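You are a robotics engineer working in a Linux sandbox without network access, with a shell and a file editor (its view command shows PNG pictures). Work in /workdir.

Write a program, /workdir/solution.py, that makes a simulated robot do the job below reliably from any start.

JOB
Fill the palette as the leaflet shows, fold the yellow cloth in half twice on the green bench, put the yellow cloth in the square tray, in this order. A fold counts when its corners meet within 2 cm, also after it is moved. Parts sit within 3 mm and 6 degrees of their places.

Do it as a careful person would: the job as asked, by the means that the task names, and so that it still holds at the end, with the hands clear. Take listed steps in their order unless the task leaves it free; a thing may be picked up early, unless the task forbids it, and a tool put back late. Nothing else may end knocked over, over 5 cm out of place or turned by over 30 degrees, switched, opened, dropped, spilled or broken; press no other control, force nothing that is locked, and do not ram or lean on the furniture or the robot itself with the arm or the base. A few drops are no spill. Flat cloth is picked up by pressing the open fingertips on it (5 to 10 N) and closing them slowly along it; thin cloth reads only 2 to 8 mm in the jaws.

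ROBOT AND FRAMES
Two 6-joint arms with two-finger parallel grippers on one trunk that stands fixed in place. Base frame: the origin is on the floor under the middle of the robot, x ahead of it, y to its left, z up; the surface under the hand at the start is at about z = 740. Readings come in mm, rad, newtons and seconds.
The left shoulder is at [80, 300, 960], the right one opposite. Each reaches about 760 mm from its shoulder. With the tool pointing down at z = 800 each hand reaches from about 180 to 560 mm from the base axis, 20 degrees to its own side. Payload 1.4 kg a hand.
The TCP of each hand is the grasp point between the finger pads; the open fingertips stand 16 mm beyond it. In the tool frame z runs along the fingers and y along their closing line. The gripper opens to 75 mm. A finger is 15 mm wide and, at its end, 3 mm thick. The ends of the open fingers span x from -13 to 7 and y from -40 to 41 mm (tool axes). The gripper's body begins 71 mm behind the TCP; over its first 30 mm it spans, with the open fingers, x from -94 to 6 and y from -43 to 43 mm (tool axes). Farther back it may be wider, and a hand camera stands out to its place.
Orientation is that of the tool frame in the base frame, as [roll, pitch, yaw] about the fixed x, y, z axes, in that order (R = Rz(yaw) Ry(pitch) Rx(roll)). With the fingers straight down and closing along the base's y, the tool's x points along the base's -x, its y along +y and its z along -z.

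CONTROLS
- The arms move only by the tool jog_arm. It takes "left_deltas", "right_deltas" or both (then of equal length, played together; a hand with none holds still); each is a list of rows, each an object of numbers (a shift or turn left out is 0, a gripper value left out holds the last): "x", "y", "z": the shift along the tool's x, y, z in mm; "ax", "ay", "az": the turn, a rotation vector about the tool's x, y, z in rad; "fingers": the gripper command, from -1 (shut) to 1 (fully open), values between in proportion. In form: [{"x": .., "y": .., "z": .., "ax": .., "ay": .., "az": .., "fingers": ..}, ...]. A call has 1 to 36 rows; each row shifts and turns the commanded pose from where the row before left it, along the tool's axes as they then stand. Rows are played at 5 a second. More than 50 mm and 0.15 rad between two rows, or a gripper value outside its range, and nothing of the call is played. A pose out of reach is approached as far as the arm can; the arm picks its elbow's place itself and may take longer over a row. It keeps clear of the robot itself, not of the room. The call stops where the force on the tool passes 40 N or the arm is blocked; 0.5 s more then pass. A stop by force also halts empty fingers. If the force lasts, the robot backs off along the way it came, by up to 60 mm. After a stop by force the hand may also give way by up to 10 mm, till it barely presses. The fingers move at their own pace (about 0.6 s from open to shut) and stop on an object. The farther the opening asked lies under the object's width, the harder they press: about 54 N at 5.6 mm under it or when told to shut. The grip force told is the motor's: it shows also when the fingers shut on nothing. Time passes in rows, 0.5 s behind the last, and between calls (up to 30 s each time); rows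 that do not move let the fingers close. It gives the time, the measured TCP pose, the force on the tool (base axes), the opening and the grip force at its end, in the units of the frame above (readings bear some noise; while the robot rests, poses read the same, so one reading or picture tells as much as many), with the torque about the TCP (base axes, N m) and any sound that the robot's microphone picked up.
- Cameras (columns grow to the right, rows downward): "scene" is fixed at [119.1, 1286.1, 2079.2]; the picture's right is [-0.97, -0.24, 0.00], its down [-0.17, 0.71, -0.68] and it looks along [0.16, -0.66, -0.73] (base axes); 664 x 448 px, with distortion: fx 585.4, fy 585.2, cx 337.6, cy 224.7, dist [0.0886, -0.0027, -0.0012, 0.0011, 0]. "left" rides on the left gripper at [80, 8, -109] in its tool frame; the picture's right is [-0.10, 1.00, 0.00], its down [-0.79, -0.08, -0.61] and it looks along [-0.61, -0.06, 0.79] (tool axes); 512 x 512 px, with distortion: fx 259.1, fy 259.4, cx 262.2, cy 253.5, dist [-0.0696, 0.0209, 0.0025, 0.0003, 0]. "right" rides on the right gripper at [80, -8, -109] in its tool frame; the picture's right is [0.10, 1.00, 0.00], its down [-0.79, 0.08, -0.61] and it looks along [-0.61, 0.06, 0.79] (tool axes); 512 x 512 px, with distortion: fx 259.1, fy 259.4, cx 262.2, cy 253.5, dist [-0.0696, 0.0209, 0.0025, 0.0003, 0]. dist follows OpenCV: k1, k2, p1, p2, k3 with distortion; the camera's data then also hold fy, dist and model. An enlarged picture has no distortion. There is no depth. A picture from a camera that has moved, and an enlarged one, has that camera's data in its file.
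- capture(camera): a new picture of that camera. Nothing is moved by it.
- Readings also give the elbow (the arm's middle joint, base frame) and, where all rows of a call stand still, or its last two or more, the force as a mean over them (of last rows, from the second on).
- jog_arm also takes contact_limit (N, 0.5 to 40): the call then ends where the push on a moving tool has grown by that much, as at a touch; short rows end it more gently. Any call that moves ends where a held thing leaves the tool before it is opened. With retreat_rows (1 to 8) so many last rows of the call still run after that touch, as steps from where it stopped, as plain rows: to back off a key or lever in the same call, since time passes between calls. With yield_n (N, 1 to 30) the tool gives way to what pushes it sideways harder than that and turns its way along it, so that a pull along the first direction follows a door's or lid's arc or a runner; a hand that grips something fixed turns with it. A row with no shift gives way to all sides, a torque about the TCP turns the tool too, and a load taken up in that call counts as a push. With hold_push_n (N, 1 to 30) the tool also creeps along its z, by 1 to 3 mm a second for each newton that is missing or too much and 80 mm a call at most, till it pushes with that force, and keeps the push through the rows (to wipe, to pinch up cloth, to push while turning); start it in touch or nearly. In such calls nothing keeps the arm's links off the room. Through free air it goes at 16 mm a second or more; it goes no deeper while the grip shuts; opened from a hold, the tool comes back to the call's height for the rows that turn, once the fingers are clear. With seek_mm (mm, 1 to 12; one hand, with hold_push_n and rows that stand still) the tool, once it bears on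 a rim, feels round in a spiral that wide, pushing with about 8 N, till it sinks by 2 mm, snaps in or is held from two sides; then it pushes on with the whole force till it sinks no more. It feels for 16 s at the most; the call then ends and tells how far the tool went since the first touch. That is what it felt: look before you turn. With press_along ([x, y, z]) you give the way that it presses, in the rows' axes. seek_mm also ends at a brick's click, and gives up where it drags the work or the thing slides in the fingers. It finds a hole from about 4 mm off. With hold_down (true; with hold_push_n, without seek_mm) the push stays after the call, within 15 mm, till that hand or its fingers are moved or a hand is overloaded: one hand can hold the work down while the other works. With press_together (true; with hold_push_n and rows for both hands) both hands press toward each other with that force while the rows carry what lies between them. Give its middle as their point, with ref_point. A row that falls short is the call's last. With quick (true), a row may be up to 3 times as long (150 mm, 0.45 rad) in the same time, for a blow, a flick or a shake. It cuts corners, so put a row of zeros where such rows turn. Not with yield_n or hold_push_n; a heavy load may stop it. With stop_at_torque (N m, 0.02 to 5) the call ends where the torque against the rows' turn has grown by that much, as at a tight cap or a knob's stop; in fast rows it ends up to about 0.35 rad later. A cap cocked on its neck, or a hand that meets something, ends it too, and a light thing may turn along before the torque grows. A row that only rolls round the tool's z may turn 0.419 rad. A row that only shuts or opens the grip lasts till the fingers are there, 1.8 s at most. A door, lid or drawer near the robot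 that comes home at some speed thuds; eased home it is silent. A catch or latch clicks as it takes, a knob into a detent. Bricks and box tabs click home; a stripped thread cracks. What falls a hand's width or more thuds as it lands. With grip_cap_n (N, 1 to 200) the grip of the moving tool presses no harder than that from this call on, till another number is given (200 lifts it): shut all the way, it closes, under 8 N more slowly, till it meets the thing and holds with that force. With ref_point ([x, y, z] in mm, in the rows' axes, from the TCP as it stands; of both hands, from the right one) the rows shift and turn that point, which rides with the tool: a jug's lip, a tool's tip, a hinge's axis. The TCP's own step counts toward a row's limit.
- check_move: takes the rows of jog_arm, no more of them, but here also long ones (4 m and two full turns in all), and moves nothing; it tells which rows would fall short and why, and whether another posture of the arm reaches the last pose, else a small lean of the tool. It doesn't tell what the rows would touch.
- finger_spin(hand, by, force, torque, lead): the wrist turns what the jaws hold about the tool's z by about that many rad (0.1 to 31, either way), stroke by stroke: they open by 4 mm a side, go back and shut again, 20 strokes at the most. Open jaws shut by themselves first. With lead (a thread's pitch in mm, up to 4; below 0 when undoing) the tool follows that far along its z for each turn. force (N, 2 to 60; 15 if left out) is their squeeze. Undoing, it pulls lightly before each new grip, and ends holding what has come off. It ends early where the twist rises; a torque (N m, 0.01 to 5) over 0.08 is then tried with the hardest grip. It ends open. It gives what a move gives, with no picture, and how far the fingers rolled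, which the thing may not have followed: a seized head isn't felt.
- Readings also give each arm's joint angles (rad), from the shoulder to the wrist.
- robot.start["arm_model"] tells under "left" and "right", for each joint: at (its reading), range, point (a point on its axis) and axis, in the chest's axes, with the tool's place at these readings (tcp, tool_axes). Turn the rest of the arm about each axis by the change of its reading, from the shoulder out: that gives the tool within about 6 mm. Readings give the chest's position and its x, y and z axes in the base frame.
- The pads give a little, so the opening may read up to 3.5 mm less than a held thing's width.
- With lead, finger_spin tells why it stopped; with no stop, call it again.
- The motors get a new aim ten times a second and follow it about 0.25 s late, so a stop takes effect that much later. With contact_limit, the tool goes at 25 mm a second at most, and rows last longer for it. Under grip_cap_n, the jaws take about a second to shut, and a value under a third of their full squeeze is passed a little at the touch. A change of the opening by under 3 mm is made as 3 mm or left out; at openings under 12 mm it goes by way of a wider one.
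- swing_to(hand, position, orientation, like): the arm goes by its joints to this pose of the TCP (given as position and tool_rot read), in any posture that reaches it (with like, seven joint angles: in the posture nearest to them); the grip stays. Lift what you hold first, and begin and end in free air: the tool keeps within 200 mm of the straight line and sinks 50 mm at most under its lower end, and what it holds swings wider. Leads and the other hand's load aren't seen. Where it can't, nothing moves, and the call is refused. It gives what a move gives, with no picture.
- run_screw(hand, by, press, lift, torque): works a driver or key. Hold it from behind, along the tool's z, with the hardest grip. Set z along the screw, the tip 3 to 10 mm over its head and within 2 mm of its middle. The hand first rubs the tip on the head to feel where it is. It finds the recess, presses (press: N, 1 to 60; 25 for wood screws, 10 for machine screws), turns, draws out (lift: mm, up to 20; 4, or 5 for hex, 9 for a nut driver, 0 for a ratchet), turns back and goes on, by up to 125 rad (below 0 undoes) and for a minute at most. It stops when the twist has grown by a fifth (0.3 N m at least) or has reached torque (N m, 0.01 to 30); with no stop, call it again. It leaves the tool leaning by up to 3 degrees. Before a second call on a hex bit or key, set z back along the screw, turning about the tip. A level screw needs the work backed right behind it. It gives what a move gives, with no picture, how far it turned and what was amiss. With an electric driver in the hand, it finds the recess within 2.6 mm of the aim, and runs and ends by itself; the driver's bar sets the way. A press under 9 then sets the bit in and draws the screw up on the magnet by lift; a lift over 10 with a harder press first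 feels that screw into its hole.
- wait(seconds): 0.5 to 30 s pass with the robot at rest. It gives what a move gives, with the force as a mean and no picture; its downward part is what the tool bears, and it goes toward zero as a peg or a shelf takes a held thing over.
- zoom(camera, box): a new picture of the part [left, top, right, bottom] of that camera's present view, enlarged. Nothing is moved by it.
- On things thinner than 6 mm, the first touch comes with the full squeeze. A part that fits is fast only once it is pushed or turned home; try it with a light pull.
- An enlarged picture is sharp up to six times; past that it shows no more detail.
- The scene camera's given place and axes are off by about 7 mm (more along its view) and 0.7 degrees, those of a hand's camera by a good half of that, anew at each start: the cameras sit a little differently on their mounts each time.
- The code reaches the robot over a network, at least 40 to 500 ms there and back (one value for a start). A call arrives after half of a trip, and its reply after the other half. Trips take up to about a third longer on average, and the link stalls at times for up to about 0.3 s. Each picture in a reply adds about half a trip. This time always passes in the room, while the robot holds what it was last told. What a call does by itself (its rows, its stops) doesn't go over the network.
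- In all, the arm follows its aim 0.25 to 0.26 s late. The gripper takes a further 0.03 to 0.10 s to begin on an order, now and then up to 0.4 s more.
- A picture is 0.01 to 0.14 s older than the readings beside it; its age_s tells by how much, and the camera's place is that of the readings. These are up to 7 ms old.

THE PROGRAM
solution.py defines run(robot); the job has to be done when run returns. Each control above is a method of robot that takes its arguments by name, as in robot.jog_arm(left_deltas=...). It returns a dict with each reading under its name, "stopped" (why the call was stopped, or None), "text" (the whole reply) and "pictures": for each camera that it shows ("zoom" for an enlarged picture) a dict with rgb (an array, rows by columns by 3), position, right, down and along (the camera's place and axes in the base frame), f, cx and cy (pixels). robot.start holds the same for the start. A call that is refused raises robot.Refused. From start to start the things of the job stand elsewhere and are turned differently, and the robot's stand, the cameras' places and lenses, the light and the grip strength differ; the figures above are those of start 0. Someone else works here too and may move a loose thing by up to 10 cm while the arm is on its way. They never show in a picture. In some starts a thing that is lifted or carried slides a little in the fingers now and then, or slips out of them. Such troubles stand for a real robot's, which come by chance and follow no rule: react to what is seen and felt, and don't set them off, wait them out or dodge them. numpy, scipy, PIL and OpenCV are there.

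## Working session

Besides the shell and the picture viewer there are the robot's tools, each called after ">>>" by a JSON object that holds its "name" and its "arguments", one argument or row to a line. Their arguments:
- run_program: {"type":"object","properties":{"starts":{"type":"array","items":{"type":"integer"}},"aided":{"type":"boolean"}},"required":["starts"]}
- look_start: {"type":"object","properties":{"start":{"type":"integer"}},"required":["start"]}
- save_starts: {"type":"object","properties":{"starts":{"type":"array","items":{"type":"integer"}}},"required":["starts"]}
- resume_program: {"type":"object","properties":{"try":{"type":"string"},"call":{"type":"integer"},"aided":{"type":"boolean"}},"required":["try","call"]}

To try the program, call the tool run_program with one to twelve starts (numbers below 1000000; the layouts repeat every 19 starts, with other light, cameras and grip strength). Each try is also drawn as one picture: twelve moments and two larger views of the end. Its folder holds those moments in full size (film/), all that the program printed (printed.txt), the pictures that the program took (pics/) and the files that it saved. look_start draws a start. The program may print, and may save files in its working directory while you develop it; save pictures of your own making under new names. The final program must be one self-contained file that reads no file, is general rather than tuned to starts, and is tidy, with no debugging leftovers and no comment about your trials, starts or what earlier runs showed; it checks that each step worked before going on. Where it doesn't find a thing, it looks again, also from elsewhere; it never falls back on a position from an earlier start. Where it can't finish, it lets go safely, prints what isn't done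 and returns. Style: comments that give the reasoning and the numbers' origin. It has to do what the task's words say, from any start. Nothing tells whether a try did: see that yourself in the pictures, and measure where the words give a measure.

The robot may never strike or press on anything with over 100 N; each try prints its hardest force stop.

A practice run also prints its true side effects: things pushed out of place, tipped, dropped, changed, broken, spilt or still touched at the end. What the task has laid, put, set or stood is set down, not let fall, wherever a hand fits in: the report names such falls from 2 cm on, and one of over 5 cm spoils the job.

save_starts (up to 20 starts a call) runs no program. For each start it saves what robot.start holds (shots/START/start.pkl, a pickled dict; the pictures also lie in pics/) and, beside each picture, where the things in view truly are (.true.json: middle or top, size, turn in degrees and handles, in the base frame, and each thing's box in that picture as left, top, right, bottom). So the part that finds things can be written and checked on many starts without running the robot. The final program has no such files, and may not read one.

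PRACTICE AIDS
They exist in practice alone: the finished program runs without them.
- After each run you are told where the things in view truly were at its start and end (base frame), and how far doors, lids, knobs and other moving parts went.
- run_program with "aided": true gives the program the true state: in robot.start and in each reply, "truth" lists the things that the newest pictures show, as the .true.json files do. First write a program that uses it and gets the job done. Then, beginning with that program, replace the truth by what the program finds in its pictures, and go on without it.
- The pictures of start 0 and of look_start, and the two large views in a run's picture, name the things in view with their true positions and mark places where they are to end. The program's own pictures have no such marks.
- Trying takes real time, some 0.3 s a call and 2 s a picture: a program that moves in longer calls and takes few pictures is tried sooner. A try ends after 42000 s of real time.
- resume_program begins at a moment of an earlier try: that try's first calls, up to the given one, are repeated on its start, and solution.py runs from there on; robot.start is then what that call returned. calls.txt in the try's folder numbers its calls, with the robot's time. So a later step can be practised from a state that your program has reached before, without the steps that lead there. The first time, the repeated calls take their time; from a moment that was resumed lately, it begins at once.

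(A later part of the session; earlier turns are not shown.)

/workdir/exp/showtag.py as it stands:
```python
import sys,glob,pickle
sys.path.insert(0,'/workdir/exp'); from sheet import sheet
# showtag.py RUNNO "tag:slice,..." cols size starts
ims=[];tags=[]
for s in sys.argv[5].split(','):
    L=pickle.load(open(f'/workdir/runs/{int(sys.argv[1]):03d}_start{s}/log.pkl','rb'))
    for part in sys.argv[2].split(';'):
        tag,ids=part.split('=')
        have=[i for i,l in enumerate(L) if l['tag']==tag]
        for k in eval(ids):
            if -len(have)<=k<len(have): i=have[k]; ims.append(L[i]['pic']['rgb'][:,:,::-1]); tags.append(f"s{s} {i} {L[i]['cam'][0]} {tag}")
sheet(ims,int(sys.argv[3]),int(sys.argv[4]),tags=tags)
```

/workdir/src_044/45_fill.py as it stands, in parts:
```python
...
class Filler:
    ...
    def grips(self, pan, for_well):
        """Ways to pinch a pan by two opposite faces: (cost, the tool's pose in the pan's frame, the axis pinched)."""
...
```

>>> {"name": "run_program", "arguments": {
  "starts": [0,6,9,2,3,10,4,14,25,28,19,21],
  "aided": true
}}

```text
start 0: the program ran to its end; ended at 237 s after 189 calls; force stops 1, the hardest at 40 N; side effects: quay tray was pushed out of place; picture: runs/048_start0/film.png
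truly, at the start (base frame, mm): china palette middle [254.0, 324.0, 748.0], turned -87.0 degrees; yellow paint pan middle [501.0, 333.0, 749.0], turned 176.0 degrees; orange paint pan middle [309.0, 170.0, 749.0], turned 100.0 degrees; red paint pan middle [450.0, 298.0, 758.0], turned 0.0 degrees; purple paint pan middle [443.0, 368.0, 758.0], turned 105.0 degrees; blue paint pan middle [463.0, 200.0, 755.0], turned -171.0 degrees; green paint pan middle [395.0, 299.0, 758.0], turned 86.0 degrees; brown paint pan middle [467.0, 443.0, 758.0], turned 19.0 degrees; black paint pan middle [366.0, 158.0, 749.0], turned -22.0 degrees; yellow cloth middle [393.0, 13.0, 759.0], its own corners [[321.0, 6.0, 741.0], [405.0, -57.0, 741.0], [456.0, -59.0, 741.0], [457.0, 156.0, 741.0]], 27% lying open; green bench top [550.0, 250.0, 740.0], turned -90.0 degrees; square tray top [305.0, -291.0, 745.0], turned -82.0 degrees; pan board middle [415.0, 330.0, 744.0], turned -90.0 degrees; square tray middle [305.0, -291.0, 755.0], turned -82.0 degrees
truly, at the end (base frame, mm): china palette middle [254.0, 324.0, 748.0], turned -87.0 degrees; yellow paint pan middle [501.0, 333.0, 749.0], turned 176.0 degrees; orange paint pan middle [274.0, 383.0, 765.0], turned 90.0 degrees; red paint pan middle [450.0, 298.0, 758.0], turned 0.0 degrees; purple paint pan middle [443.0, 368.0, 758.0], turned 105.0 degrees; blue paint pan middle [277.0, 344.0, 765.0], turned -91.0 degrees; green paint pan middle [395.0, 299.0, 758.0], turned 86.0 degrees; brown paint pan middle [467.0, 443.0, 758.0], turned 19.0 degrees; black paint pan middle [285.0, 301.0, 765.0], turned 94.0 degrees; yellow cloth middle [357.0, 14.0, 742.0], its own corners [[289.0, 167.0, 760.0], [290.0, -140.0, 744.0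], [281.0, -144.0, 741.0], [290.0, 170.0, 753.0]], 50% lying open; green bench top [550.0, 250.0, 740.0], turned -90.0 degrees; square tray top [366.0, -311.0, 745.0], turned -90.0 degrees; square tray middle [366.0, -311.0, 755.0], turned -90.0 degrees; pan board middle [415.0, 330.0, 744.0], turned -90.0 degrees
rounds 2 fold1 [6, 9] call 174 661
EXC Disturbed('stopped in row 10 (left hand): the held thing left the tool; the commanded pose is now the measured one') [('main', 2520), ('fold_again', 2288), ('move', 313), ('move_both', 310)]
real 754 236.6

start 6: the program ran to its end; ended at 296 s after 212 calls; force stops 0; side effects: quay tray was pushed out of place; quay cloth is still touched; picture: runs/048_start6/film.png
truly, at the start (base frame, mm): china palette middle [308.0, 319.0, 748.0], turned -83.0 degrees; yellow paint pan middle [583.0, 380.0, 749.0], turned 164.0 degrees; orange paint pan middle [419.0, 216.0, 749.0], turned -5.0 degrees; red paint pan middle [509.0, 373.0, 758.0], turned 118.0 degrees; purple paint pan middle [517.0, 426.0, 758.0], turned -71.0 degrees; blue paint pan middle [560.0, 216.0, 749.0], turned -49.0 degrees; green paint pan middle [430.0, 411.0, 758.0], turned 0.0 degrees; brown paint pan middle [503.0, 499.0, 758.0], turned 125.0 degrees; black paint pan middle [433.0, 314.0, 758.0], turned 170.0 degrees; yellow cloth middle [404.0, 81.0, 760.0], its own corners [[336.0, 107.0, 741.0], [390.0, 15.0, 741.0], [444.0, -7.0, 741.0], [530.0, 174.0, 741.0]], 25% lying open; green bench top [600.0, 300.0, 740.0], turned -90.0 degrees; square tray top [339.0, -134.0, 745.0], turned -94.0 degrees; square tray middle [339.0, -134.0, 755.0], turned -94.0 degrees; pan board middle [465.0, 380.0, 744.0], turned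 -90.0 degrees
truly, at the end (base frame, mm): china palette middle [308.0, 319.0, 748.0], turned -83.0 degrees; yellow paint pan middle [583.0, 380.0, 749.0], turned 164.0 degrees; orange paint pan middle [419.0, 216.0, 749.0], turned -5.0 degrees; red paint pan middle [509.0, 373.0, 758.0], turned 118.0 degrees; purple paint pan middle [517.0, 426.0, 758.0], turned -71.0 degrees; blue paint pan middle [560.0, 216.0, 749.0], turned -49.0 degrees; green paint pan middle [430.0, 411.0, 758.0], turned 0.0 degrees; brown paint pan middle [503.0, 499.0, 758.0], turned 125.0 degrees; black paint pan middle [433.0, 314.0, 758.0], turned 170.0 degrees; yellow cloth middle [359.0, 40.0, 744.0], its own corners [[286.0, 191.0, 743.0], [313.0, -90.0, 741.0], [292.0, -87.0, 741.0], [284.0, 191.0, 741.0]], 48% lying open; green bench top [600.0, 300.0, 740.0], turned -90.0 degrees; square tray top [368.0, -310.0, 745.0], turned -90.0 degrees; square tray middle [368.0, -310.0, 755.0], turned -90.0 degrees
rounds 2 fold1 [5, 6] call 157 753
EXC Disturbed("the jaws don't catch the cloth") [('main', 2520), ('fold_again', 2290), ('plough', 2270)]
real 1313 295.9

start 9: the program ran to its end; ended at 282 s after 213 calls; force stops 0; side effects: quay tray was pushed out of place; quay cloth is still touched; picture: runs/048_start9/film.png
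truly, at the start (base frame, mm): china palette middle [354.0, 339.0, 748.0], turned -90.0 degrees; yellow paint pan middle [645.0, 393.0, 749.0], turned -19.0 degrees; orange paint pan middle [433.0, 200.0, 749.0], turned -57.0 degrees; red paint pan middle [541.0, 381.0, 758.0], turned -19.0 degrees; purple paint pan middle [480.0, 474.0, 758.0], turned -90.0 degrees; blue paint pan middle [550.0, 285.0, 758.0], turned -90.0 degrees; green paint pan middle [502.0, 204.0, 749.0], turned -137.0 degrees; brown paint pan middle [569.0, 480.0, 758.0], turned -53.0 degrees; black paint pan middle [480.0, 348.0, 758.0], turned -90.0 degrees; yellow cloth middle [432.0, 95.0, 759.0], its own corners [[364.0, 108.0, 741.0], [425.0, 18.0, 741.0], [474.0, 13.0, 741.0], [548.0, 186.0, 743.0]], 24% lying open; green bench top [650.0, 300.0, 740.0], turned -90.0 degrees; square tray top [395.0, -236.0, 745.0], turned -99.0 degrees; pan board middle [515.0, 380.0, 744.0], turned -90.0 degrees; square tray middle [395.0, -236.0, 755.0], turned -99.0 degrees
truly, at the end (base frame, mm): china palette middle [354.0, 339.0, 748.0], turned -90.0 degrees; yellow paint pan middle [645.0, 393.0, 749.0], turned -19.0 degrees; orange paint pan middle [378.0, 396.0, 765.0], turned -90.0 degrees; red paint pan middle [541.0, 381.0, 758.0], turned -19.0 degrees; purple paint pan middle [480.0, 474.0, 758.0], turned -90.0 degrees; blue paint pan middle [550.0, 285.0, 758.0], turned -90.0 degrees; green paint pan middle [381.0, 354.0, 765.0], turned -91.0 degrees; brown paint pan middle [569.0, 480.0, 758.0], turned -53.0 degrees; black paint pan middle [480.0, 348.0, 758.0], turned -90.0 degrees; yellow cloth middle [350.0, 32.0, 751.0], its own corners [[293.0, 183.0, 753.0], [294.0, -90.0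, 794.0], [291.0, -82.0, 795.0], [287.0, 182.0, 749.0]], 44% lying open; green bench top [650.0, 300.0, 740.0], turned -90.0 degrees; square tray top [380.0, -305.0, 745.0], turned -90.0 degrees; square tray middle [380.0, -305.0, 755.0], turned -90.0 degrees; pan board middle [515.0, 380.0, 744.0], turned -90.0 degrees
rounds 2 fold1 [9, 12] call 172 728
EXC Disturbed('the cloth slipped out of a hand') [('main', 2520), ('fold_again', 2310), ('go', 2308)]
real 988 281.6

start 2: the program ran to its end; ended at 312 s after 221 calls; force stops 0; side effects: quay tray was pushed out of place; quay cloth is still touched; picture: runs/048_start2/film.png
truly, at the start (base frame, mm): china palette middle [308.0, 375.0, 748.0], turned -95.0 degrees; yellow paint pan middle [577.0, 383.0, 749.0], turned 132.0 degrees; orange paint pan middle [397.0, 215.0, 749.0], turned -163.0 degrees; red paint pan middle [500.0, 348.0, 758.0], turned 0.0 degrees; purple paint pan middle [479.0, 419.0, 758.0], turned -91.0 degrees; blue paint pan middle [472.0, 226.0, 749.0], turned -121.0 degrees; green paint pan middle [441.0, 356.0, 758.0], turned 65.0 degrees; brown paint pan middle [548.0, 498.0, 754.0], turned 169.0 degrees; black paint pan middle [314.0, 205.0, 749.0], turned 27.0 degrees; yellow cloth middle [431.0, 45.0, 760.0], its own corners [[369.0, 46.0, 741.0], [443.0, -25.0, 741.0], [477.0, -25.0, 741.0], [461.0, 190.0, 741.0]], 28% lying open; green bench top [600.0, 300.0, 740.0], turned -90.0 degrees; square tray top [325.0, -214.0, 745.0], turned -85.0 degrees; square tray middle [325.0, -214.0, 755.0], turned -85.0 degrees; pan board middle [465.0, 380.0, 744.0], turned -90.0 degrees
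truly, at the end (base frame, mm): china palette middle [308.0, 375.0, 748.0], turned -95.0 degrees; yellow paint pan middle [577.0, 383.0, 749.0], turned 132.0 degrees; red paint pan middle [500.0, 348.0, 758.0], turned 0.0 degrees; purple paint pan middle [479.0, 419.0, 758.0], turned -91.0 degrees; blue paint pan middle [472.0, 226.0, 749.0], turned -121.0 degrees; green paint pan middle [441.0, 356.0, 758.0], turned 65.0 degrees; brown paint pan middle [548.0, 498.0, 754.0], turned 169.0 degrees; yellow cloth middle [348.0, 34.0, 744.0], its own corners [[287.0, 185.0, 748.0], [303.0, -108.0, 749.0], [296.0, -123.0, 741.0], [281.0, 180.0, 760.0]], 46% lying open; green bench top [600.0, 300.0, 740.0], turned -90.0 degrees; square tray top [361.0, -310.0, 745.0], turned -90.0 degrees; square tray middle [361.0, -310.0, 755.0], turned -90.0 degrees; painted wood block middle [470.0, -300.0, 563.0], turned -90.0 degrees; press roller board middle [570.0, -230.0, 368.0], turned -90.0 degrees
rounds 2 fold1 [13, 15] call 168 781
EXC Disturbed("the jaws don't catch the cloth") [('main', 2520), ('fold_again', 2290), ('plough', 2270)]
real 1224 311.5

start 3: the program ran to its end; ended at 597 s after 415 calls; force stops 0; side effects: quay tray was pushed out of place; quay cloth is still touched; picture: runs/048_start3/film.png
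truly, at the start (base frame, mm): china palette middle [309.0, 355.0, 748.0], turned -91.0 degrees; yellow paint pan middle [500.0, 411.0, 758.0], turned -90.0 degrees; orange paint pan middle [378.0, 204.0, 749.0], turned 113.0 degrees; red paint pan middle [500.0, 348.0, 758.0], turned 0.0 degrees; purple paint pan middle [437.0, 459.0, 758.0], turned -100.0 degrees; blue paint pan middle [539.0, 290.0, 757.0], turned 59.0 degrees; green paint pan middle [430.0, 411.0, 758.0], turned 0.0 degrees; brown paint pan middle [524.0, 524.0, 753.0], turned -38.0 degrees; black paint pan middle [412.0, 355.0, 758.0], turned -69.0 degrees; yellow cloth middle [451.0, 120.0, 758.0], its own corners [[390.0, 145.0, 741.0], [445.0, 54.0, 741.0], [492.0, 32.0, 741.0], [565.0, 212.0, 741.0]], 25% lying open; green bench top [600.0, 300.0, 740.0], turned -90.0 degrees; square tray top [329.0, -214.0, 745.0], turned -93.0 degrees; pan board middle [465.0, 380.0, 744.0], turned -90.0 degrees; square tray middle [329.0, -214.0, 755.0], turned -93.0 degrees
truly, at the end (base frame, mm): china palette middle [309.0, 355.0, 748.0], turned -91.0 degrees; yellow paint pan middle [500.0, 411.0, 758.0], turned -90.0 degrees; orange paint pan middle [336.0, 414.0, 765.0], turned 91.0 degrees; red paint pan middle [500.0, 348.0, 758.0], turned 0.0 degrees; purple paint pan middle [437.0, 459.0, 758.0], turned -100.0 degrees; blue paint pan middle [539.0, 290.0, 757.0], turned 59.0 degrees; green paint pan middle [430.0, 411.0, 758.0], turned 0.0 degrees; brown paint pan middle [524.0, 524.0, 753.0], turned -38.0 degrees; black paint pan middle [412.0, 355.0, 758.0], turned -69.0 degrees; yellow cloth middle [358.0, 51.0, 744.0], its own corners [[280.0, 200.0, 746.0], [288.0, -89.0, 741.0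], [286.0, -91.0, 756.0], [292.0, 202.0, 743.0]], 46% lying open; green bench top [600.0, 300.0, 740.0], turned -90.0 degrees; square tray middle [371.0, -311.0, 755.0], turned -90.0 degrees; pan board middle [465.0, 380.0, 744.0], turned -90.0 degrees
rounds 4 fold1 [19, 30] call 251 1407
rounds 5 fold1 [9, 12] call 362 2039
EXC Disturbed("the jaws don't catch the cloth") [('main', 2520), ('fold_again', 2290), ('plough', 2270)]
real 2359 596.9

start 10: the program ran to its end; ended at 304 s after 233 calls; force stops 0; side effects: quay cloth is still touched; picture: runs/048_start10/film.png
truly, at the start (base frame, mm): china palette middle [360.0, 318.0, 748.0], turned -90.0 degrees; yellow paint pan middle [613.0, 333.0, 753.0], turned -176.0 degrees; orange paint pan middle [447.0, 168.0, 749.0], turned -30.0 degrees; red paint pan middle [640.0, 296.0, 749.0], turned 178.0 degrees; purple paint pan middle [573.0, 380.0, 758.0], turned 86.0 degrees; blue paint pan middle [591.0, 165.0, 749.0], turned -60.0 degrees; green paint pan middle [516.0, 146.0, 749.0], turned 19.0 degrees; brown paint pan middle [479.0, 460.0, 755.0], turned 32.0 degrees; black paint pan middle [474.0, 332.0, 758.0], turned -102.0 degrees; yellow cloth middle [508.0, -8.0, 766.0], its own corners [[425.0, -3.0, 741.0], [488.0, -82.0, 741.0], [539.0, -84.0, 741.0], [587.0, 113.0, 741.0]], 24% lying open; green bench top [650.0, 250.0, 740.0], turned -90.0 degrees; square tray top [422.0, -273.0, 745.0], turned -86.0 degrees; square tray middle [422.0, -273.0, 755.0], turned -86.0 degrees
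truly, at the end (base frame, mm): china palette middle [360.0, 318.0, 748.0], turned -90.0 degrees; yellow paint pan middle [613.0, 333.0, 753.0], turned -176.0 degrees; orange paint pan middle [384.0, 374.0, 765.0], turned -90.0 degrees; red paint pan middle [640.0, 296.0, 749.0], turned 178.0 degrees; purple paint pan middle [573.0, 380.0, 758.0], turned 86.0 degrees; blue paint pan middle [393.0, 332.0, 762.0], turned -89.0 degrees; green paint pan middle [390.0, 291.0, 765.0], turned 93.0 degrees; brown paint pan middle [479.0, 460.0, 755.0], turned 32.0 degrees; black paint pan middle [474.0, 332.0, 758.0], turned -102.0 degrees; yellow cloth middle [370.0, 24.0, 745.0], its own corners [[319.0, 173.0, 743.0], [304.0, -129.0, 744.0], [314.0, -128.0, 748.0], [304.0, 168.0, 753.0]], 46% lying open; green bench top [650.0, 250.0, 740.0], turned -90.0 degrees; square tray middle [386.0, -306.0, 755.0], turned -91.0 degrees; pan board middle [515.0, 330.0, 744.0], turned -90.0 degrees
rounds 2 fold1 [19, 23] call 179 769
EXC Disturbed("the jaws don't catch the cloth") [('main', 2520), ('fold_again', 2290), ('plough', 2270)]
real 1148 303.6

start 4: the program ran to its end; ended at 373 s after 276 calls; force stops 0; side effects: quay tray was pushed out of place; picture: runs/048_start4/film.png
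truly, at the start (base frame, mm): china palette middle [256.0, 243.0, 748.0], turned -97.0 degrees; yellow paint pan middle [438.0, 207.0, 758.0], turned -149.0 degrees; orange paint pan middle [380.0, 185.0, 758.0], turned -90.0 degrees; red paint pan middle [449.0, 107.0, 749.0], turned -100.0 degrees; purple paint pan middle [349.0, 408.0, 756.0], turned 135.0 degrees; blue paint pan middle [530.0, 308.0, 749.0], turned -5.0 degrees; green paint pan middle [380.0, 311.0, 758.0], turned 0.0 degrees; brown paint pan middle [406.0, 375.0, 758.0], turned 38.0 degrees; black paint pan middle [384.0, 113.0, 749.0], turned -75.0 degrees; yellow cloth middle [333.0, -68.0, 763.0], its own corners [[260.0, -47.0, 741.0], [304.0, -156.0, 741.0], [362.0, -157.0, 741.0], [400.0, 37.0, 742.0]], 24% lying open; green bench top [550.0, 200.0, 740.0], turned -90.0 degrees; square tray top [307.0, -304.0, 745.0], turned -88.0 degrees; pan board middle [415.0, 280.0, 744.0], turned -90.0 degrees; square tray middle [307.0, -304.0, 755.0], turned -88.0 degrees
truly, at the end (base frame, mm): china palette middle [256.0, 243.0, 748.0], turned -97.0 degrees; yellow paint pan middle [438.0, 207.0, 758.0], turned -149.0 degrees; orange paint pan middle [380.0, 185.0, 758.0], turned -90.0 degrees; red paint pan middle [293.0, 301.0, 765.0], turned -90.0 degrees; purple paint pan middle [349.0, 408.0, 756.0], turned 135.0 degrees; blue paint pan middle [530.0, 308.0, 749.0], turned -5.0 degrees; green paint pan middle [380.0, 311.0, 758.0], turned 0.0 degrees; black paint pan middle [283.0, 257.0, 765.0], turned -90.0 degrees; yellow cloth middle [363.0, -366.0, 750.0], its own corners [[301.0, -284.0, 748.0], [304.0, -278.0, 759.0], [297.0, -292.0, 763.0], [300.0, -283.0, 746.0]], 26%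 lying open; green bench top [550.0, 200.0, 740.0], turned -90.0 degrees; square tray top [362.0, -368.0, 745.0], turned -91.0 degrees; square tray middle [362.0, -368.0, 755.0], turned -91.0 degrees; pan board middle [415.0, 280.0, 744.0], turned -90.0 degrees
rounds 2 fold1 [8, 9] call 166 734
fold2 24 True call 248 1299
tray 19 call 266 1451
real 1464 373.0

start 14: the program ran to its end; ended at 292 s after 213 calls; force stops 0; side effects: quay tray was pushed out of place; quay cloth is still touched; picture: runs/048_start14/film.png
truly, at the start (base frame, mm): china palette middle [305.0, 358.0, 748.0], turned -90.0 degrees; yellow paint pan middle [477.0, 335.0, 758.0], turned -20.0 degrees; orange paint pan middle [409.0, 321.0, 758.0], turned -132.0 degrees; red paint pan middle [595.0, 449.0, 749.0], turned -150.0 degrees; purple paint pan middle [403.0, 521.0, 758.0], turned -8.0 degrees; blue paint pan middle [503.0, 401.0, 758.0], turned 39.0 degrees; green paint pan middle [436.0, 452.0, 758.0], turned -143.0 degrees; brown paint pan middle [500.0, 524.0, 758.0], turned -90.0 degrees; black paint pan middle [434.0, 251.0, 749.0], turned -42.0 degrees; yellow cloth middle [472.0, 133.0, 760.0], its own corners [[409.0, 143.0, 741.0], [489.0, 73.0, 741.0], [540.0, 74.0, 741.0], [497.0, 280.0, 742.0]], 28% lying open; green bench top [600.0, 350.0, 740.0], turned -90.0 degrees; square tray top [352.0, -205.0, 745.0], turned -82.0 degrees; pan board middle [465.0, 430.0, 744.0], turned -90.0 degrees; square tray middle [352.0, -205.0, 755.0], turned -82.0 degrees
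truly, at the end (base frame, mm): china palette middle [305.0, 358.0, 748.0], turned -90.0 degrees; yellow paint pan middle [477.0, 335.0, 758.0], turned -20.0 degrees; orange paint pan middle [409.0, 321.0, 758.0], turned -132.0 degrees; red paint pan middle [595.0, 449.0, 749.0], turned -150.0 degrees; blue paint pan middle [503.0, 401.0, 758.0], turned 39.0 degrees; green paint pan middle [436.0, 452.0, 758.0], turned -143.0 degrees; brown paint pan middle [500.0, 524.0, 758.0], turned -90.0 degrees; black paint pan middle [434.0, 251.0, 749.0], turned -42.0 degrees; yellow cloth middle [344.0, 55.0, 744.0], its own corners [[272.0, 201.0, 758.0], [292.0, -105.0, 746.0], [289.0, -99.0, 743.0], [271.0, 205.0, 748.0]], 48% lying open; green bench top [600.0, 350.0, 740.0], turned -90.0 degrees; square tray top [369.0, -285.0, 745.0], turned -91.0 degrees; square tray middle [369.0, -285.0, 755.0], turned -91.0 degrees
rounds 2 fold1 [9, 13] call 158 762
EXC Disturbed("the jaws don't catch the cloth") [('main', 2520), ('fold_again', 2290), ('plough', 2270)]
real 1237 291.5

start 25: the program ran to its end; ended at 255 s after 210 calls; force stops 0; side effects: quay tray was pushed out of place; picture: runs/048_start25/film.png
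truly, at the start (base frame, mm): china palette middle [308.0, 319.0, 748.0], turned -83.0 degrees; yellow paint pan middle [583.0, 380.0, 749.0], turned 164.0 degrees; orange paint pan middle [419.0, 216.0, 749.0], turned -5.0 degrees; red paint pan middle [509.0, 373.0, 758.0], turned 118.0 degrees; purple paint pan middle [517.0, 426.0, 758.0], turned -71.0 degrees; blue paint pan middle [560.0, 216.0, 749.0], turned -49.0 degrees; green paint pan middle [430.0, 411.0, 758.0], turned 0.0 degrees; brown paint pan middle [503.0, 499.0, 758.0], turned 125.0 degrees; black paint pan middle [433.0, 314.0, 758.0], turned 170.0 degrees; yellow cloth middle [404.0, 81.0, 760.0], its own corners [[336.0, 107.0, 741.0], [390.0, 15.0, 741.0], [444.0, -7.0, 741.0], [530.0, 174.0, 741.0]], 25% lying open; green bench top [600.0, 300.0, 740.0], turned -90.0 degrees; square tray top [339.0, -134.0, 745.0], turned -94.0 degrees; square tray middle [339.0, -134.0, 755.0], turned -94.0 degrees; pan board middle [465.0, 380.0, 744.0], turned -90.0 degrees
truly, at the end (base frame, mm): china palette middle [308.0, 319.0, 748.0], turned -83.0 degrees; yellow paint pan middle [583.0, 380.0, 749.0], turned 164.0 degrees; orange paint pan middle [419.0, 216.0, 749.0], turned -5.0 degrees; red paint pan middle [509.0, 373.0, 758.0], turned 118.0 degrees; purple paint pan middle [517.0, 426.0, 758.0], turned -71.0 degrees; blue paint pan middle [560.0, 216.0, 749.0], turned -49.0 degrees; green paint pan middle [430.0, 411.0, 758.0], turned 0.0 degrees; brown paint pan middle [503.0, 499.0, 758.0], turned 125.0 degrees; black paint pan middle [433.0, 314.0, 758.0], turned 170.0 degrees; yellow cloth middle [342.0, 32.0, 743.0], its own corners [[282.0, 193.0, 744.0], [262.0, -116.0,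 742.0], [265.0, -125.0, 741.0], [277.0, 189.0, 741.0]], 48% lying open; green bench top [600.0, 300.0, 740.0], turned -90.0 degrees; square tray top [372.0, -311.0, 745.0], turned -90.0 degrees; square tray middle [372.0, -311.0, 755.0], turned -90.0 degrees
rounds 2 fold1 [7, 10] call 161 733
EXC Disturbed("the jaws don't catch the cloth") [('main', 2520), ('fold_again', 2285), ('plough', 2270)]
real 880 255.4

start 28: the program ran to its end; ended at 338 s after 228 calls; force stops 0; side effects: quay tray was pushed out of place; quay cloth is still touched; picture: runs/048_start28/film.png
truly, at the start (base frame, mm): china palette middle [354.0, 339.0, 748.0], turned -90.0 degrees; yellow paint pan middle [645.0, 393.0, 749.0], turned -19.0 degrees; orange paint pan middle [433.0, 200.0, 749.0], turned -57.0 degrees; red paint pan middle [541.0, 381.0, 758.0], turned -19.0 degrees; purple paint pan middle [480.0, 474.0, 758.0], turned -90.0 degrees; blue paint pan middle [550.0, 285.0, 758.0], turned -90.0 degrees; green paint pan middle [502.0, 204.0, 749.0], turned -137.0 degrees; brown paint pan middle [569.0, 480.0, 758.0], turned -53.0 degrees; black paint pan middle [480.0, 348.0, 758.0], turned -90.0 degrees; yellow cloth middle [432.0, 95.0, 759.0], its own corners [[364.0, 108.0, 741.0], [425.0, 18.0, 741.0], [474.0, 13.0, 741.0], [548.0, 186.0, 743.0]], 24% lying open; green bench top [650.0, 300.0, 740.0], turned -90.0 degrees; square tray top [395.0, -236.0, 745.0], turned -99.0 degrees; pan board middle [515.0, 380.0, 744.0], turned -90.0 degrees; square tray middle [395.0, -236.0, 755.0], turned -99.0 degrees
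truly, at the end (base frame, mm): china palette middle [354.0, 339.0, 748.0], turned -90.0 degrees; yellow paint pan middle [645.0, 393.0, 749.0], turned -19.0 degrees; orange paint pan middle [382.0, 398.0, 765.0], turned -90.0 degrees; red paint pan middle [541.0, 381.0, 758.0], turned -19.0 degrees; purple paint pan middle [480.0, 474.0, 758.0], turned -90.0 degrees; blue paint pan middle [550.0, 285.0, 758.0], turned -90.0 degrees; green paint pan middle [382.0, 352.0, 765.0], turned -90.0 degrees; brown paint pan middle [569.0, 480.0, 758.0], turned -53.0 degrees; black paint pan middle [480.0, 348.0, 758.0], turned -90.0 degrees; yellow cloth middle [352.0, 19.0, 745.0], its own corners [[265.0, 160.0, 745.0], [308.0, -134.0, 752.0], [304.0, -126.0, 741.0], [270.0, 166.0, 741.0]], 47% lying open; green bench top [650.0, 300.0, 740.0], turned -90.0 degrees; square tray middle [372.0, -302.0, 755.0], turned -91.0 degrees
rounds 2 fold1 [2, 7] call 176 797
EXC Disturbed("the jaws don't catch the cloth") [('main', 2520), ('fold_again', 2290), ('plough', 2270)]
real 1234 337.4

start 19: the program ran to its end; ended at 463 s after 277 calls; force stops 0; side effects: quay tray was pushed out of place; picture: runs/048_start19/film.png
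truly, at the start (base frame, mm): china palette middle [254.0, 324.0, 748.0], turned -87.0 degrees; yellow paint pan middle [501.0, 333.0, 749.0], turned 176.0 degrees; orange paint pan middle [309.0, 170.0, 749.0], turned 100.0 degrees; red paint pan middle [450.0, 298.0, 758.0], turned 0.0 degrees; purple paint pan middle [443.0, 368.0, 758.0], turned 105.0 degrees; blue paint pan middle [463.0, 200.0, 755.0], turned -171.0 degrees; green paint pan middle [395.0, 299.0, 758.0], turned 86.0 degrees; brown paint pan middle [467.0, 443.0, 758.0], turned 19.0 degrees; black paint pan middle [366.0, 158.0, 749.0], turned -22.0 degrees; yellow cloth middle [393.0, 13.0, 759.0], its own corners [[321.0, 6.0, 741.0], [405.0, -57.0, 741.0], [456.0, -59.0, 741.0], [457.0, 156.0, 741.0]], 27% lying open; green bench top [550.0, 250.0, 740.0], turned -90.0 degrees; square tray top [305.0, -291.0, 745.0], turned -82.0 degrees; pan board middle [415.0, 330.0, 744.0], turned -90.0 degrees; square tray middle [305.0, -291.0, 755.0], turned -82.0 degrees
truly, at the end (base frame, mm): china palette middle [254.0, 324.0, 748.0], turned -87.0 degrees; yellow paint pan middle [501.0, 333.0, 749.0], turned 176.0 degrees; red paint pan middle [450.0, 298.0, 758.0], turned 0.0 degrees; purple paint pan middle [443.0, 368.0, 758.0], turned 105.0 degrees; blue paint pan middle [272.0, 341.0, 765.0], turned -89.0 degrees; green paint pan middle [395.0, 299.0, 758.0], turned 86.0 degrees; brown paint pan middle [467.0, 443.0, 758.0], turned 19.0 degrees; yellow cloth middle [359.0, -307.0, 749.0], its own corners [[290.0, -226.0, 748.0], [306.0, -217.0, 756.0], [301.0, -233.0, 763.0], [290.0, -226.0, 746.0]], 27% lying open; green bench top [550.0, 250.0, 740.0], turned -90.0 degrees; square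 tray top [359.0, -311.0, 745.0], turned -90.0 degrees; square tray middle [359.0, -311.0, 755.0], turned -90.0 degrees; pan board middle [415.0, 330.0, 744.0], turned -90.0 degrees
rounds 2 fold1 [3, 12] call 173 975
fold2 28 True call 249 1509
tray 21 call 267 1662
real 1677 462.0

start 21: the program ran to its end; ended at 301 s after 226 calls; force stops 0; side effects: quay tray was pushed out of place; quay cloth is still touched; picture: runs/048_start21/film.png
truly, at the start (base frame, mm): china palette middle [308.0, 375.0, 748.0], turned -95.0 degrees; yellow paint pan middle [577.0, 383.0, 749.0], turned 132.0 degrees; orange paint pan middle [397.0, 215.0, 749.0], turned -163.0 degrees; red paint pan middle [500.0, 348.0, 758.0], turned 0.0 degrees; purple paint pan middle [479.0, 419.0, 758.0], turned -91.0 degrees; blue paint pan middle [472.0, 226.0, 749.0], turned -121.0 degrees; green paint pan middle [441.0, 356.0, 758.0], turned 65.0 degrees; brown paint pan middle [548.0, 498.0, 754.0], turned 169.0 degrees; black paint pan middle [314.0, 205.0, 749.0], turned 27.0 degrees; yellow cloth middle [431.0, 45.0, 760.0], its own corners [[369.0, 46.0, 741.0], [443.0, -25.0, 741.0], [477.0, -25.0, 741.0], [461.0, 190.0, 741.0]], 28% lying open; green bench top [600.0, 300.0, 740.0], turned -90.0 degrees; square tray top [325.0, -214.0, 745.0], turned -85.0 degrees; pan board middle [465.0, 380.0, 744.0], turned -90.0 degrees; square tray middle [325.0, -214.0, 755.0], turned -85.0 degrees
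truly, at the end (base frame, mm): china palette middle [308.0, 375.0, 748.0], turned -95.0 degrees; yellow paint pan middle [577.0, 383.0, 749.0], turned 132.0 degrees; red paint pan middle [500.0, 348.0, 758.0], turned 0.0 degrees; purple paint pan middle [479.0, 419.0, 758.0], turned -91.0 degrees; blue paint pan middle [472.0, 226.0, 749.0], turned -121.0 degrees; green paint pan middle [441.0, 356.0, 758.0], turned 65.0 degrees; brown paint pan middle [548.0, 498.0, 754.0], turned 169.0 degrees; yellow cloth middle [347.0, 33.0, 744.0], its own corners [[285.0, 184.0, 747.0], [299.0, -113.0, 748.0], [282.0, -106.0, 753.0], [276.0, 180.0, 756.0]], 46% lying open; green bench top [600.0, 300.0, 740.0], turned -90.0 degrees; square tray top [361.0, -312.0, 745.0], turned -90.0 degrees; square tray middle [361.0, -312.0, 755.0], turned -90.0 degrees; painted wood block middle [470.0, -300.0, 563.0], turned -90.0 degrees; star wheel middle [490.0, -300.0, 385.0], turned -45.0 degrees; press roller board middle [570.0, -230.0, 368.0], turned -90.0 degrees
rounds 2 fold1 [11, 13] call 172 725
EXC Disturbed("the jaws don't catch the cloth") [('main', 2520), ('fold_again', 2290), ('plough', 2270)]
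real 1163 300.7
```

```bash
cd /workdir && for s in 0 6 9 2 3 10 4 14 25 28 19 21; do echo "== $s"; awk '/^FOLD1/{buf=""} {buf=buf"\n"$0} END{print buf}' runs/048_start$s/notes.txt | grep -v -e "shove w" -e "rim " -e "doubt" -e area -e SEEN | cut -c1-210; done
```

```text
== 0

FOLD1 L1 [288, 173, 753] 2-1 [-2, -4, 8] | L4 [278, -141, 742] 3-4 [4, 4, 1] d [9, 6] top 761.0 log 36
  PLOUGH left 28 w 1.8 slid [ 4.8 20.5 10.9] lean 0.6 -0.18 [[2, -3, 0], [3, -2, -1], [9, -4, 0], [6, -4, -1]] held [[106, -42, -58], [112, -47, -61]]
  call 189 jog_arm stopped in row 10 (left hand): the held thing left the tool; the commanded pose is now the measured one [('stopped in row 10 (left hand)', 'the held thing left the tool; the commanded pose is
== 6

FOLD1 L1 [285, 192, 741] 2-1 [3, 0, 5] | L4 [269, -119, 741] 3-4 [4, 2, 2] d [6, 5] top 752.0 log 36
  PLOUGH left 28 w 1.9 slid [ 4.7 21.7 19.7] lean 0.55 -0.05 [[0, 0, 0], [1, 0, 0], [9, -1, 0], [10, -3, 0]] held [[128, -30, -51], [131, -34, -52]]
  pitched L1 [285, 192, 741] 2-1 [3, 0, 5] | L4 [284, -123, 741] 3-4 [20, 6, 5] d [6, 21] top 772.0 log 37
  PLOUGH right 36 w 2.1 slid [ 3.4 17.8  2.9] lean 0.0 -0.2 [[-1, -1, 0], [-1, -1, -3], [4, 24, 1], [12, 25, 0]] held [[7, -3, 9], [18, -11, 16]]
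  PLOUGH right 40 w 2.6 slid [ 4.6 25.1  6.6] lean 0.0 -0.2 [[-1, 0, 0], [0, 0, 0], [13, 37, 21], [13, 42, 0]] held [[6, -2, -2], [22, 0, 22]]
  call 208 jog_arm stopped in row 3 (right hand): the held thing left the tool; the commanded pose is now the measured one [('stopped in row 3 (right hand)', 'the held thing left the tool; the commanded pose is
  PLOUGH right 44 w 2.4 slid [ 4.1 25.7  5.9] lean 0.0 -0.2 [[0, 0, 0], [-1, 0, 0], [14, 40, 7], [10, 9, 0]] held [[12, -3, 13], [27, -22, 17]]
== 9

FOLD1 L1 [288, 189, 749] 2-1 [8, 1, 4] | L4 [269, -121, 741] 3-4 [11, 2, 5] d [9, 12] top 759.0 log 36
  PLOUGH left 28 w 1.6 slid [ 0.4 20.5 12.3] lean 0.55 -0.06 [[0, 0, 0], [0, 0, 0], [3, -1, -1], [2, -1, 0]] held [[117, -27, -53], [129, -31, -57]]
  pitched L1 [288, 189, 749] 2-1 [8, 1, 4] | L4 [270, -122, 741] 3-4 [11, 3, 5] d [9, 12] top 759.0 log 37
  PLOUGH right 36 w 3.1 slid [ 7.2 19.9  2.1] lean 0.0 -0.21 [[0, -3, 1], [-2, -4, 0], [20, 9, 18], [34, 14, 16]] held [[14, -16, -9], [11, -15, -2]]
  PLOUGH right 40 w 4.7 slid [ 5.5 19.2  2.1] lean 0.0 -0.21 [[-1, -4, -1], [-2, -3, 0], [18, 5, 1], [20, 16, 6]] held [[23, -28, 2], [23, -21, 4]]
== 2

FOLD1 L1 [282, 179, 761] 2-1 [6, 6, -12] | L4 [265, -128, 741] 3-4 [10, 6, 6] d [15, 13] top 761.0 log 36
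  PLOUGH left 28 w 2.1 slid [ 3.2 16.8 12.7] lean 0.5 -0.17 [[1, 0, 0], [0, 0, 0], [7, -2, -2], [6, -3, 0]] held [[114, -36, -47], [124, -46, -49]]
  pitched L1 [282, 179, 761] 2-1 [6, 6, -12] | L4 [271, -131, 741] 3-4 [23, 7, 6] d [15, 25] top 771.0 log 37
  PLOUGH right 36 w 2.7 slid [ 5.4 18.8  8.5] lean 0.0 -0.17 [[-1, 1, -1], [-1, 0, -1], [4, 29, 6], [18, 30, 26]] held [[20, -1, 11], [28, -5, -4]]
  PLOUGH right 40 w 2.7 slid [ 4.5 22.5  4.7] lean 0.0 -0.17 [[0, 0, 0], [0, 0, 0], [11, 21, 11], [36, 18, 17]] held [[21, -12, -1], [7, -18, -8]]
  PLOUGH right 44 w 2.7 slid [ 6.1 28.1  6.6] lean 0.0 -0.17 [[0, 0, 0], [0, 0, 0], [23, 19, 12], [24, 8, -2]] held [[13, -18, -1], [17, -45, 9]]
== 3

FOLD1 L1 [280, 200, 745] 2-1 [12, 2, -2] | L4 [278, -116, 741] 3-4 [1, 6, 6] d [12, 9] top 752.0 log 71
  call 375 jog_arm stopped in row 3 (left hand): the held thing left the tool; the commanded pose is now the measured one [('stopped in row 3 (left hand)', 'the held thing left the tool; the commanded pose is n
  PLOUGH left 28 w 1.9 slid [-3.3 28.7 12.7] lean 0.5 0.0 [[1, -1, 0], [1, -1, 0], [11, -1, -1], [14, 0, 0]] held [[119, -31, -47], [119, -37, -43]]
  pitched L1 [281, 199, 745] 2-1 [12, 2, -2] | L4 [292, -116, 741] 3-4 [1, 5, 5] d [12, 7] top 763.0 log 72
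  PLOUGH right 36 w 3.0 slid [ 5.1 17.9  1.2] lean 0.0 -0.15 [[0, 0, 0], [0, 0, 0], [7, 23, 16], [15, 33, 0]] held [[26, -3, -5], [20, -1, 16]]
  PLOUGH right 40 w 2.7 slid [ 2.8 21.1  1.2] lean 0.0 -0.15 [[0, 0, 0], [0, 0, 0], [3, 45, 22], [14, 22, 0]] held [[35, 12, -18], [17, -16, 13]]
  PLOUGH right 44 w 2.7 slid [ 3.6 24.6  1.2] lean 0.0 -0.15 [[0, 0, 0], [0, 0, 0], [10, 48, 15], [20, 22, 0]] held [[30, 7, -18], [12, -17, 13]]
== 10

FOLD1 L1 [302, 171, 753] 2-1 [16, 9, -6] | L4 [302, -139, 743] 3-4 [-1, 16, 16] d [19, 23] top 769.0 log 36
  PLOUGH left 28 w 1.8 slid [ 3.9 14.1 13.1] lean 0.6 -0.15 [[3, -2, 0], [3, -3, 0], [2, -4, -5], [5, -2, 0]] held [[109, -28, -67], [109, -44, -57]]
  pitched L1 [305, 169, 753] 2-1 [16, 8, -6] | L4 [307, -141, 743] 3-4 [5, 9, 5] d [19, 11] top 770.0 log 37
  call 202 jog_arm stopped in row 3 (right hand): the held thing left the tool; the commanded pose is now the measured one [('stopped in row 3 (right hand)', 'the held thing left the tool; the commanded pose is
  PLOUGH right 36 w 2.4 slid [ 6.6 21.8  3.4] lean 0.0 -0.15 [[-1, -1, 0], [-1, -4, -4], [3, 14, 15], [20, 33, 23]] held [[26, -14, -7], [16, -2, -8]]
  PLOUGH right 40 w 2.4 slid [ 3.5 24.5  2.9] lean 0.0 -0.15 [[0, 0, 0], [0, 0, 0], [16, 25, 33], [11, 34, 11]] held [[15, -11, -23], [8, -2, -6]]
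  PLOUGH right 44 w 2.4 slid [ 8.7 26.8  3.5] lean 0.0 -0.15 [[0, 0, 0], [-1, 0, 0], [14, 32, 32], [22, 38, 20]] held [[23, -11, -24], [9, -1, -13]]
== 4

FOLD1 L1 [276, 116, 741] 2-1 [6, -4, 4] | L4 [273, -198, 741] 3-4 [8, 2, 4] d [8, 9] top 759.0 log 36
  PLOUGH left 28 w 1.5 slid [ 8.8 22.3 16. ] lean 0.7 -0.46 [[0, -1, 0], [1, 0, 0], [10, -2, -1], [11, -4, 0]] held [[92, -80, -65], [96, -87, -66]]
  pitched L1 [276, 115, 741] 2-1 [7, -3, 4] | L4 [283, -202, 741] 3-4 [13, 3, 3] d [9, 14] top 773.0 log 37
  PLOUGH right 36 w 3.0 slid [ 3.5 18.1 -1.4] lean 0.0 -0.16 [[-2, -4, 0], [-2, -4, 1], [13, 32, 14], [19, 20, 15]] held [[19, 2, -3], [24, -14, -4]]
  PLOUGH right 40 w 3.0 slid [ 5.4 20.6 -1.7] lean 0.0 -0.16 [[-1, -4, 0], [-1, -4, -1], [29, 22, 24], [12, 32, 17]] held [[5, -1, -17], [33, -9, -6]]
  PLOUGH right 44 w 3.2 slid [ 5.1 21.1 -1.6] lean 0.0 -0.16 [[0, -1, 0], [-1, -1, 0], [16, 26, 26], [15, 35, 21]] held [[8, 2, -21], [30, -7, -9]]
  up L1 [273, 106, 741] 2-1 [6, -3, 4] | L4 [299, -143, 818] 3-4 [20, 3, 16] d [8, 26] top 834.0 log 40
   held [[12, 2, -21], [32, -6, -7]]
  close L1 [273, 107, 741] 2 [6, -3, 5] 3 [36, -67, 94] 4 [19, -74, 75] max 121 top 835.0 log 42
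   lower [278.4 119.4 740. ] seen [272.4 107.7 743. ] log 41 corner [-45.6 -39.4   0. ] held [[11, 2, -22], [29, -11, -7]]
  over L1 [273, 107, 741] 2 [5, -2, 1] 3 [33, -41, 51] 4 [15, -46, 33] max 73 top 792.0 log 42
   tips [array([417.2,  79.1, 755.5]), array([318.4,  76.3, 756.3])] pitch 0.30
  left off L1 [272, 106, 741] 2 [5, -1, 1] 3 [33, -40, 51] 4 [16, -46, 32] max 73 top 792.0 log 43
  open L1 [272, 107, 741] 2 [1, -3, 2] 3 [-6, 16, 8] 4 [-5, 15, 13] max 22 top 763.0 log 43
  free L1 [272, 107, 741] 2 [1, -3, 2] 3 [-6, 16, 6] 4 [-4, 13, 19] max 24 top 763.0 log 44
FOLD2 L1 [272, 107, 741] 2 [1, -3, 2] 3 [-6, 16, 6] 4 [-4, 13, 19] max 24 top 763.0 log 50
  PLOUGH right 46 w 10.2 slid [ 2.1 23.4 -2.8] lean 0.0 0.05 [[-4, 2, 0], [-4, 0, 0], [-5, -1, -1], [0, -5, 9]] held [[93, 116, 29], [87, 113, 5]]
  lifted L1 [270, 114, 741] 2 [1, -5, 2] 3 [-6, 14, 7] 4 [2, 6, 28] max 29 top 788.0 log 51
  wall L1 [301, -157, 741] 2 [0, -4, 2] 3 [-1, 16, 2] 4 [0, 4, 25] max 26 top 821.0 log 52
  laid L1 [300, -283, 746] 2 [1, -1, 2] 3 [4, 6, 13] 4 [-2, -9, 18] max 20 top 789.0 log 52
   tips [ 361.9 -429.8  762.6] tray [ 364. -372.  745.] [362.0, -368.0, 755.0] w 10.0
TRAY L1 [300, -283, 746] 2 [1, -1, 2] 3 [4, 5, 13] 4 [-3, -9, 17] max 19 top 768.0 log 52
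== 14

FOLD1 L1 [273, 205, 750] 2-1 [3, -5, 12] | L4 [267, -108, 742] 3-4 [7, 2, 5] d [13, 9] top 762.0 log 36
  PLOUGH left 28 w 1.5 slid [ 0.9 19.2 15.6] lean 0.45 0.0 [[0, 0, 0], [0, 0, 0], [4, -1, -2], [2, -1, -1]] held [[129, -25, -38], [139, -28, -39]]
  pitched L1 [273, 205, 750] 2-1 [3, -5, 12] | L4 [270, -109, 741] 3-4 [11, 2, 5] d [13, 12] top 767.0 log 37
  PLOUGH right 36 w 2.7 slid [ 6.8 20.5  6.6] lean 0.0 -0.15 [[-2, 0, -2], [-4, 0, -4], [19, 18, 9], [18, 15, 12]] held [[15, -12, 5], [26, -19, 5]]
  PLOUGH right 40 w 2.7 slid [ 6.7 23.   6.6] lean 0.0 -0.15 [[0, 0, 0], [0, 1, 0], [14, 21, 23], [22, 16, 11]] held [[19, -18, -14], [21, -23, 6]]
  PLOUGH right 44 w 2.7 slid [ 7.4 24.2  7.5] lean 0.0 -0.15 [[0, 0, 0], [0, 0, 0], [9, 30, 29], [10, 27, 32]] held [[31, -14, -20], [36, -11, -12]]
== 25

FOLD1 L1 [277, 189, 741] 2-1 [5, 4, 3] | L4 [265, -125, 741] 3-4 [-3, 9, 1] d [7, 10] top 757.0 log 36
  PLOUGH left 28 w 0.0 slid [-1.3  8.5 18.5] lean 0.5 -0.19 [[0, 0, 0], [0, 0, 0], [0, 0, 0], [0, 0, 0]] held [[148, -30, -50], [143, -39, -47]]
  PLOUGH left 32 w 0.0 slid [-0.2  7.1 14.9] lean 0.5 -0.19 [[0, 0, 0], [0, 0, 0], [0, 0, 0], [0, 0, 0]] held [[147, -30, -53], [143, -39, -51]]
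  PLOUGH left 36 w 0.0 slid [-2.4 11.  18.8] lean 0.55 -0.04 [[0, 0, 0], [0, 0, 0], [0, 0, 0], [0, 0, 0]] held [[149, -16, -57], [145, -24, -55]]
== 28

FOLD1 L1 [270, 170, 741] 2-1 [1, -1, 2] | L4 [275, -139, 741] 3-4 [6, -1, 3] d [2, 7] top 759.0 log 36
  PLOUGH left 28 w 2.2 slid [ 5.9 17.1 12.3] lean 0.5 -0.28 [[3, -1, 0], [2, -1, 1], [14, -7, 0], [12, -7, 0]] held [[104, -67, -46], [112, -69, -47]]
  pitched L1 [273, 169, 741] 2-1 [0, -1, 3] | L4 [287, -146, 741] 3-4 [11, -1, 5] d [3, 12] top 764.0 log 37
  PLOUGH right 36 w 2.4 slid [ 9.  22.9 10.2] lean 0.0 -0.13 [[-2, -1, 0], [-2, -3, 0], [17, 32, 15], [23, 24, 26]] held [[9, -2, 4], [13, -8, -3]]
  PLOUGH right 40 w 2.4 slid [ 5.4 17.5  7.7] lean 0.0 -0.13 [[0, -1, 0], [-4, -1, 1], [6, 20, 10], [27, 21, 18]] held [[18, -7, -5], [6, -13, -4]]
  PLOUGH right 44 w 2.4 slid [ 5.7 26.9  6.2] lean 0.0 -0.13 [[-1, -1, 0], [-3, -4, 0], [15, 21, 6], [15, 28, 13]] held [[15, -13, -8], [16, -13, -3]]
== 19

FOLD1 L1 [286, 183, 750] 2-1 [2, -3, 11] | L4 [284, -128, 742] 3-4 [1, 3, 1] d [12, 3] top 761.0 log 36
  PLOUGH left 28 w 1.7 slid [ 0.5 19.2  9.8] lean 0.55 -0.15 [[1, 0, -1], [1, 0, -1], [10, -3, 1], [2, -2, -1]] held [[111, -42, -55], [120, -46, -58]]
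  pitched L1 [287, 183, 749] 2-1 [2, -3, 11] | L4 [286, -129, 741] 3-4 [22, 4, 4] d [12, 23] top 774.0 log 37
  PLOUGH right 36 w 2.8 slid [ 4.7 20.2  0.2] lean 0.0 -0.15 [[-2, -2, -2], [-2, -3, -1], [12, 25, 24], [20, 21, 15]] held [[9, -2, -14], [22, -15, -3]]
  PLOUGH right 40 w 4.2 slid [ 5.6 19.4 -0.1] lean 0.0 -0.15 [[0, 0, 0], [0, 0, 0], [10, 22, 23], [16, 23, 13]] held [[10, -4, -14], [27, -15, -1]]
  up L1 [285, 182, 747] 2-1 [2, -5, 12] | L4 [303, -79, 807] 3-4 [17, 6, 15] d [13, 23] top 822.0 log 39
   held [[11, -2, -14], [29, -13, -3]]
  close L1 [286, 182, 747] 2 [2, -5, 13] 3 [29, -74, 81] 4 [13, -78, 65] max 113 top 828.0 log 41
   lower [284. 190. 740.] seen [286.4 186.6 743. ] log 40 corner [-45.6 -34.5   0. ] held [[12, -2, -14], [29, -13, -2]]
  over L1 [286, 181, 749] 2 [3, -5, 12] 3 [35, -38, 33] 4 [23, -45, 16] max 61 top 782.0 log 41
   tips [array([427.8, 158.1, 757.6]), array([334.2, 158.8, 757.7])] pitch 0.45
  left off L1 [286, 181, 749] 2 [2, -5, 12] 3 [35, -38, 33] 4 [23, -45, 16] max 61 top 782.0 log 42
  open L1 [284, 182, 742] 2 [0, -1, 2] 3 [9, 25, 1] 4 [6, 18, 13] max 28 top 762.0 log 42
  free L1 [284, 182, 742] 2 [0, -1, 2] 3 [9, 25, 1] 4 [6, 18, 13] max 28 top 762.0 log 43
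FOLD2 L1 [284, 182, 742] 2 [0, -1, 2] 3 [9, 25, 1] 4 [6, 18, 13] max 28 top 762.0 log 49
  PLOUGH right 46 w 9.8 slid [ 5.3 27.8  0.5] lean 0.0 0.0 [[-19, -15, -1], [-19, -16, -2], [-25, -13, 2], [-26, -18, -6]] held [[106, 104, 31], [109, 93, 25]]
  lifted L1 [264, 170, 742] 2 [0, -1, 2] 3 [6, 26, 3] 4 [5, 13, 12] max 28 top 782.0 log 50
  wall L1 [287, -105, 742] 2 [-1, -1, 1] 3 [16, 15, 7] 4 [11, 2, 13] max 24 top 822.0 log 51
  laid L1 [290, -226, 746] 2 [0, 0, 2] 3 [17, 9, 10] 4 [11, -6, 18] max 22 top 786.0 log 51
   tips [ 356.  -368.8  762.6] tray [ 358. -312.  745.] [359.0, -311.0, 755.0] w 9.5
TRAY L1 [290, -226, 746] 2 [0, 0, 2] 3 [16, 9, 10] 4 [11, -7, 17] max 21 top 770.0 log 51
== 21

FOLD1 L1 [275, 182, 754] 2-1 [10, 4, -8] | L4 [264, -127, 741] 3-4 [9, 5, 4] d [13, 11] top 759.0 log 36
  PLOUGH left 28 w 1.6 slid [ 1.2 18.5 13.3] lean 0.5 -0.17 [[0, 0, 0], [0, 0, 0], [7, -1, 0], [5, -2, 0]] held [[117, -38, -45], [127, -46, -48]]
  pitched L1 [275, 182, 754] 2-1 [10, 4, -8] | L4 [268, -128, 741] 3-4 [22, 3, 4] d [13, 23] top 768.0 log 37
  call 195 jog_arm stopped in row 3 (right hand): the held thing left the tool; the commanded pose is now the measured one [('stopped in row 3 (right hand)', 'the held thing left the tool; the commanded pose is
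  PLOUGH right 36 w 2.6 slid [ 8.  20.6  6.2] lean 0.0 -0.17 [[1, -1, 2], [0, -1, 1], [18, 29, 8], [24, 14, 6]] held [[10, -2, 9], [23, -23, 11]]
  PLOUGH right 40 w 2.3 slid [ 5.1 24.5  6.2] lean 0.0 -0.17 [[0, 0, 0], [0, -1, 0], [10, 27, 26], [13, 31, 18]] held [[12, -6, -16], [34, -11, -9]]
  PLOUGH right 44 w 2.3 slid [ 5.4 28.5  5.5] lean 0.0 -0.17 [[0, 0, 0], [0, 0, 0], [17, 23, 23], [16, 18, 16]] held [[7, -12, -15], [32, -18, -11]]
```

```bash
cd /workdir
python3 exp/showtag.py 048 "fold2=range(0,8);stack=[0,1]" 5 400 4,19
```

```text
(no output)
```

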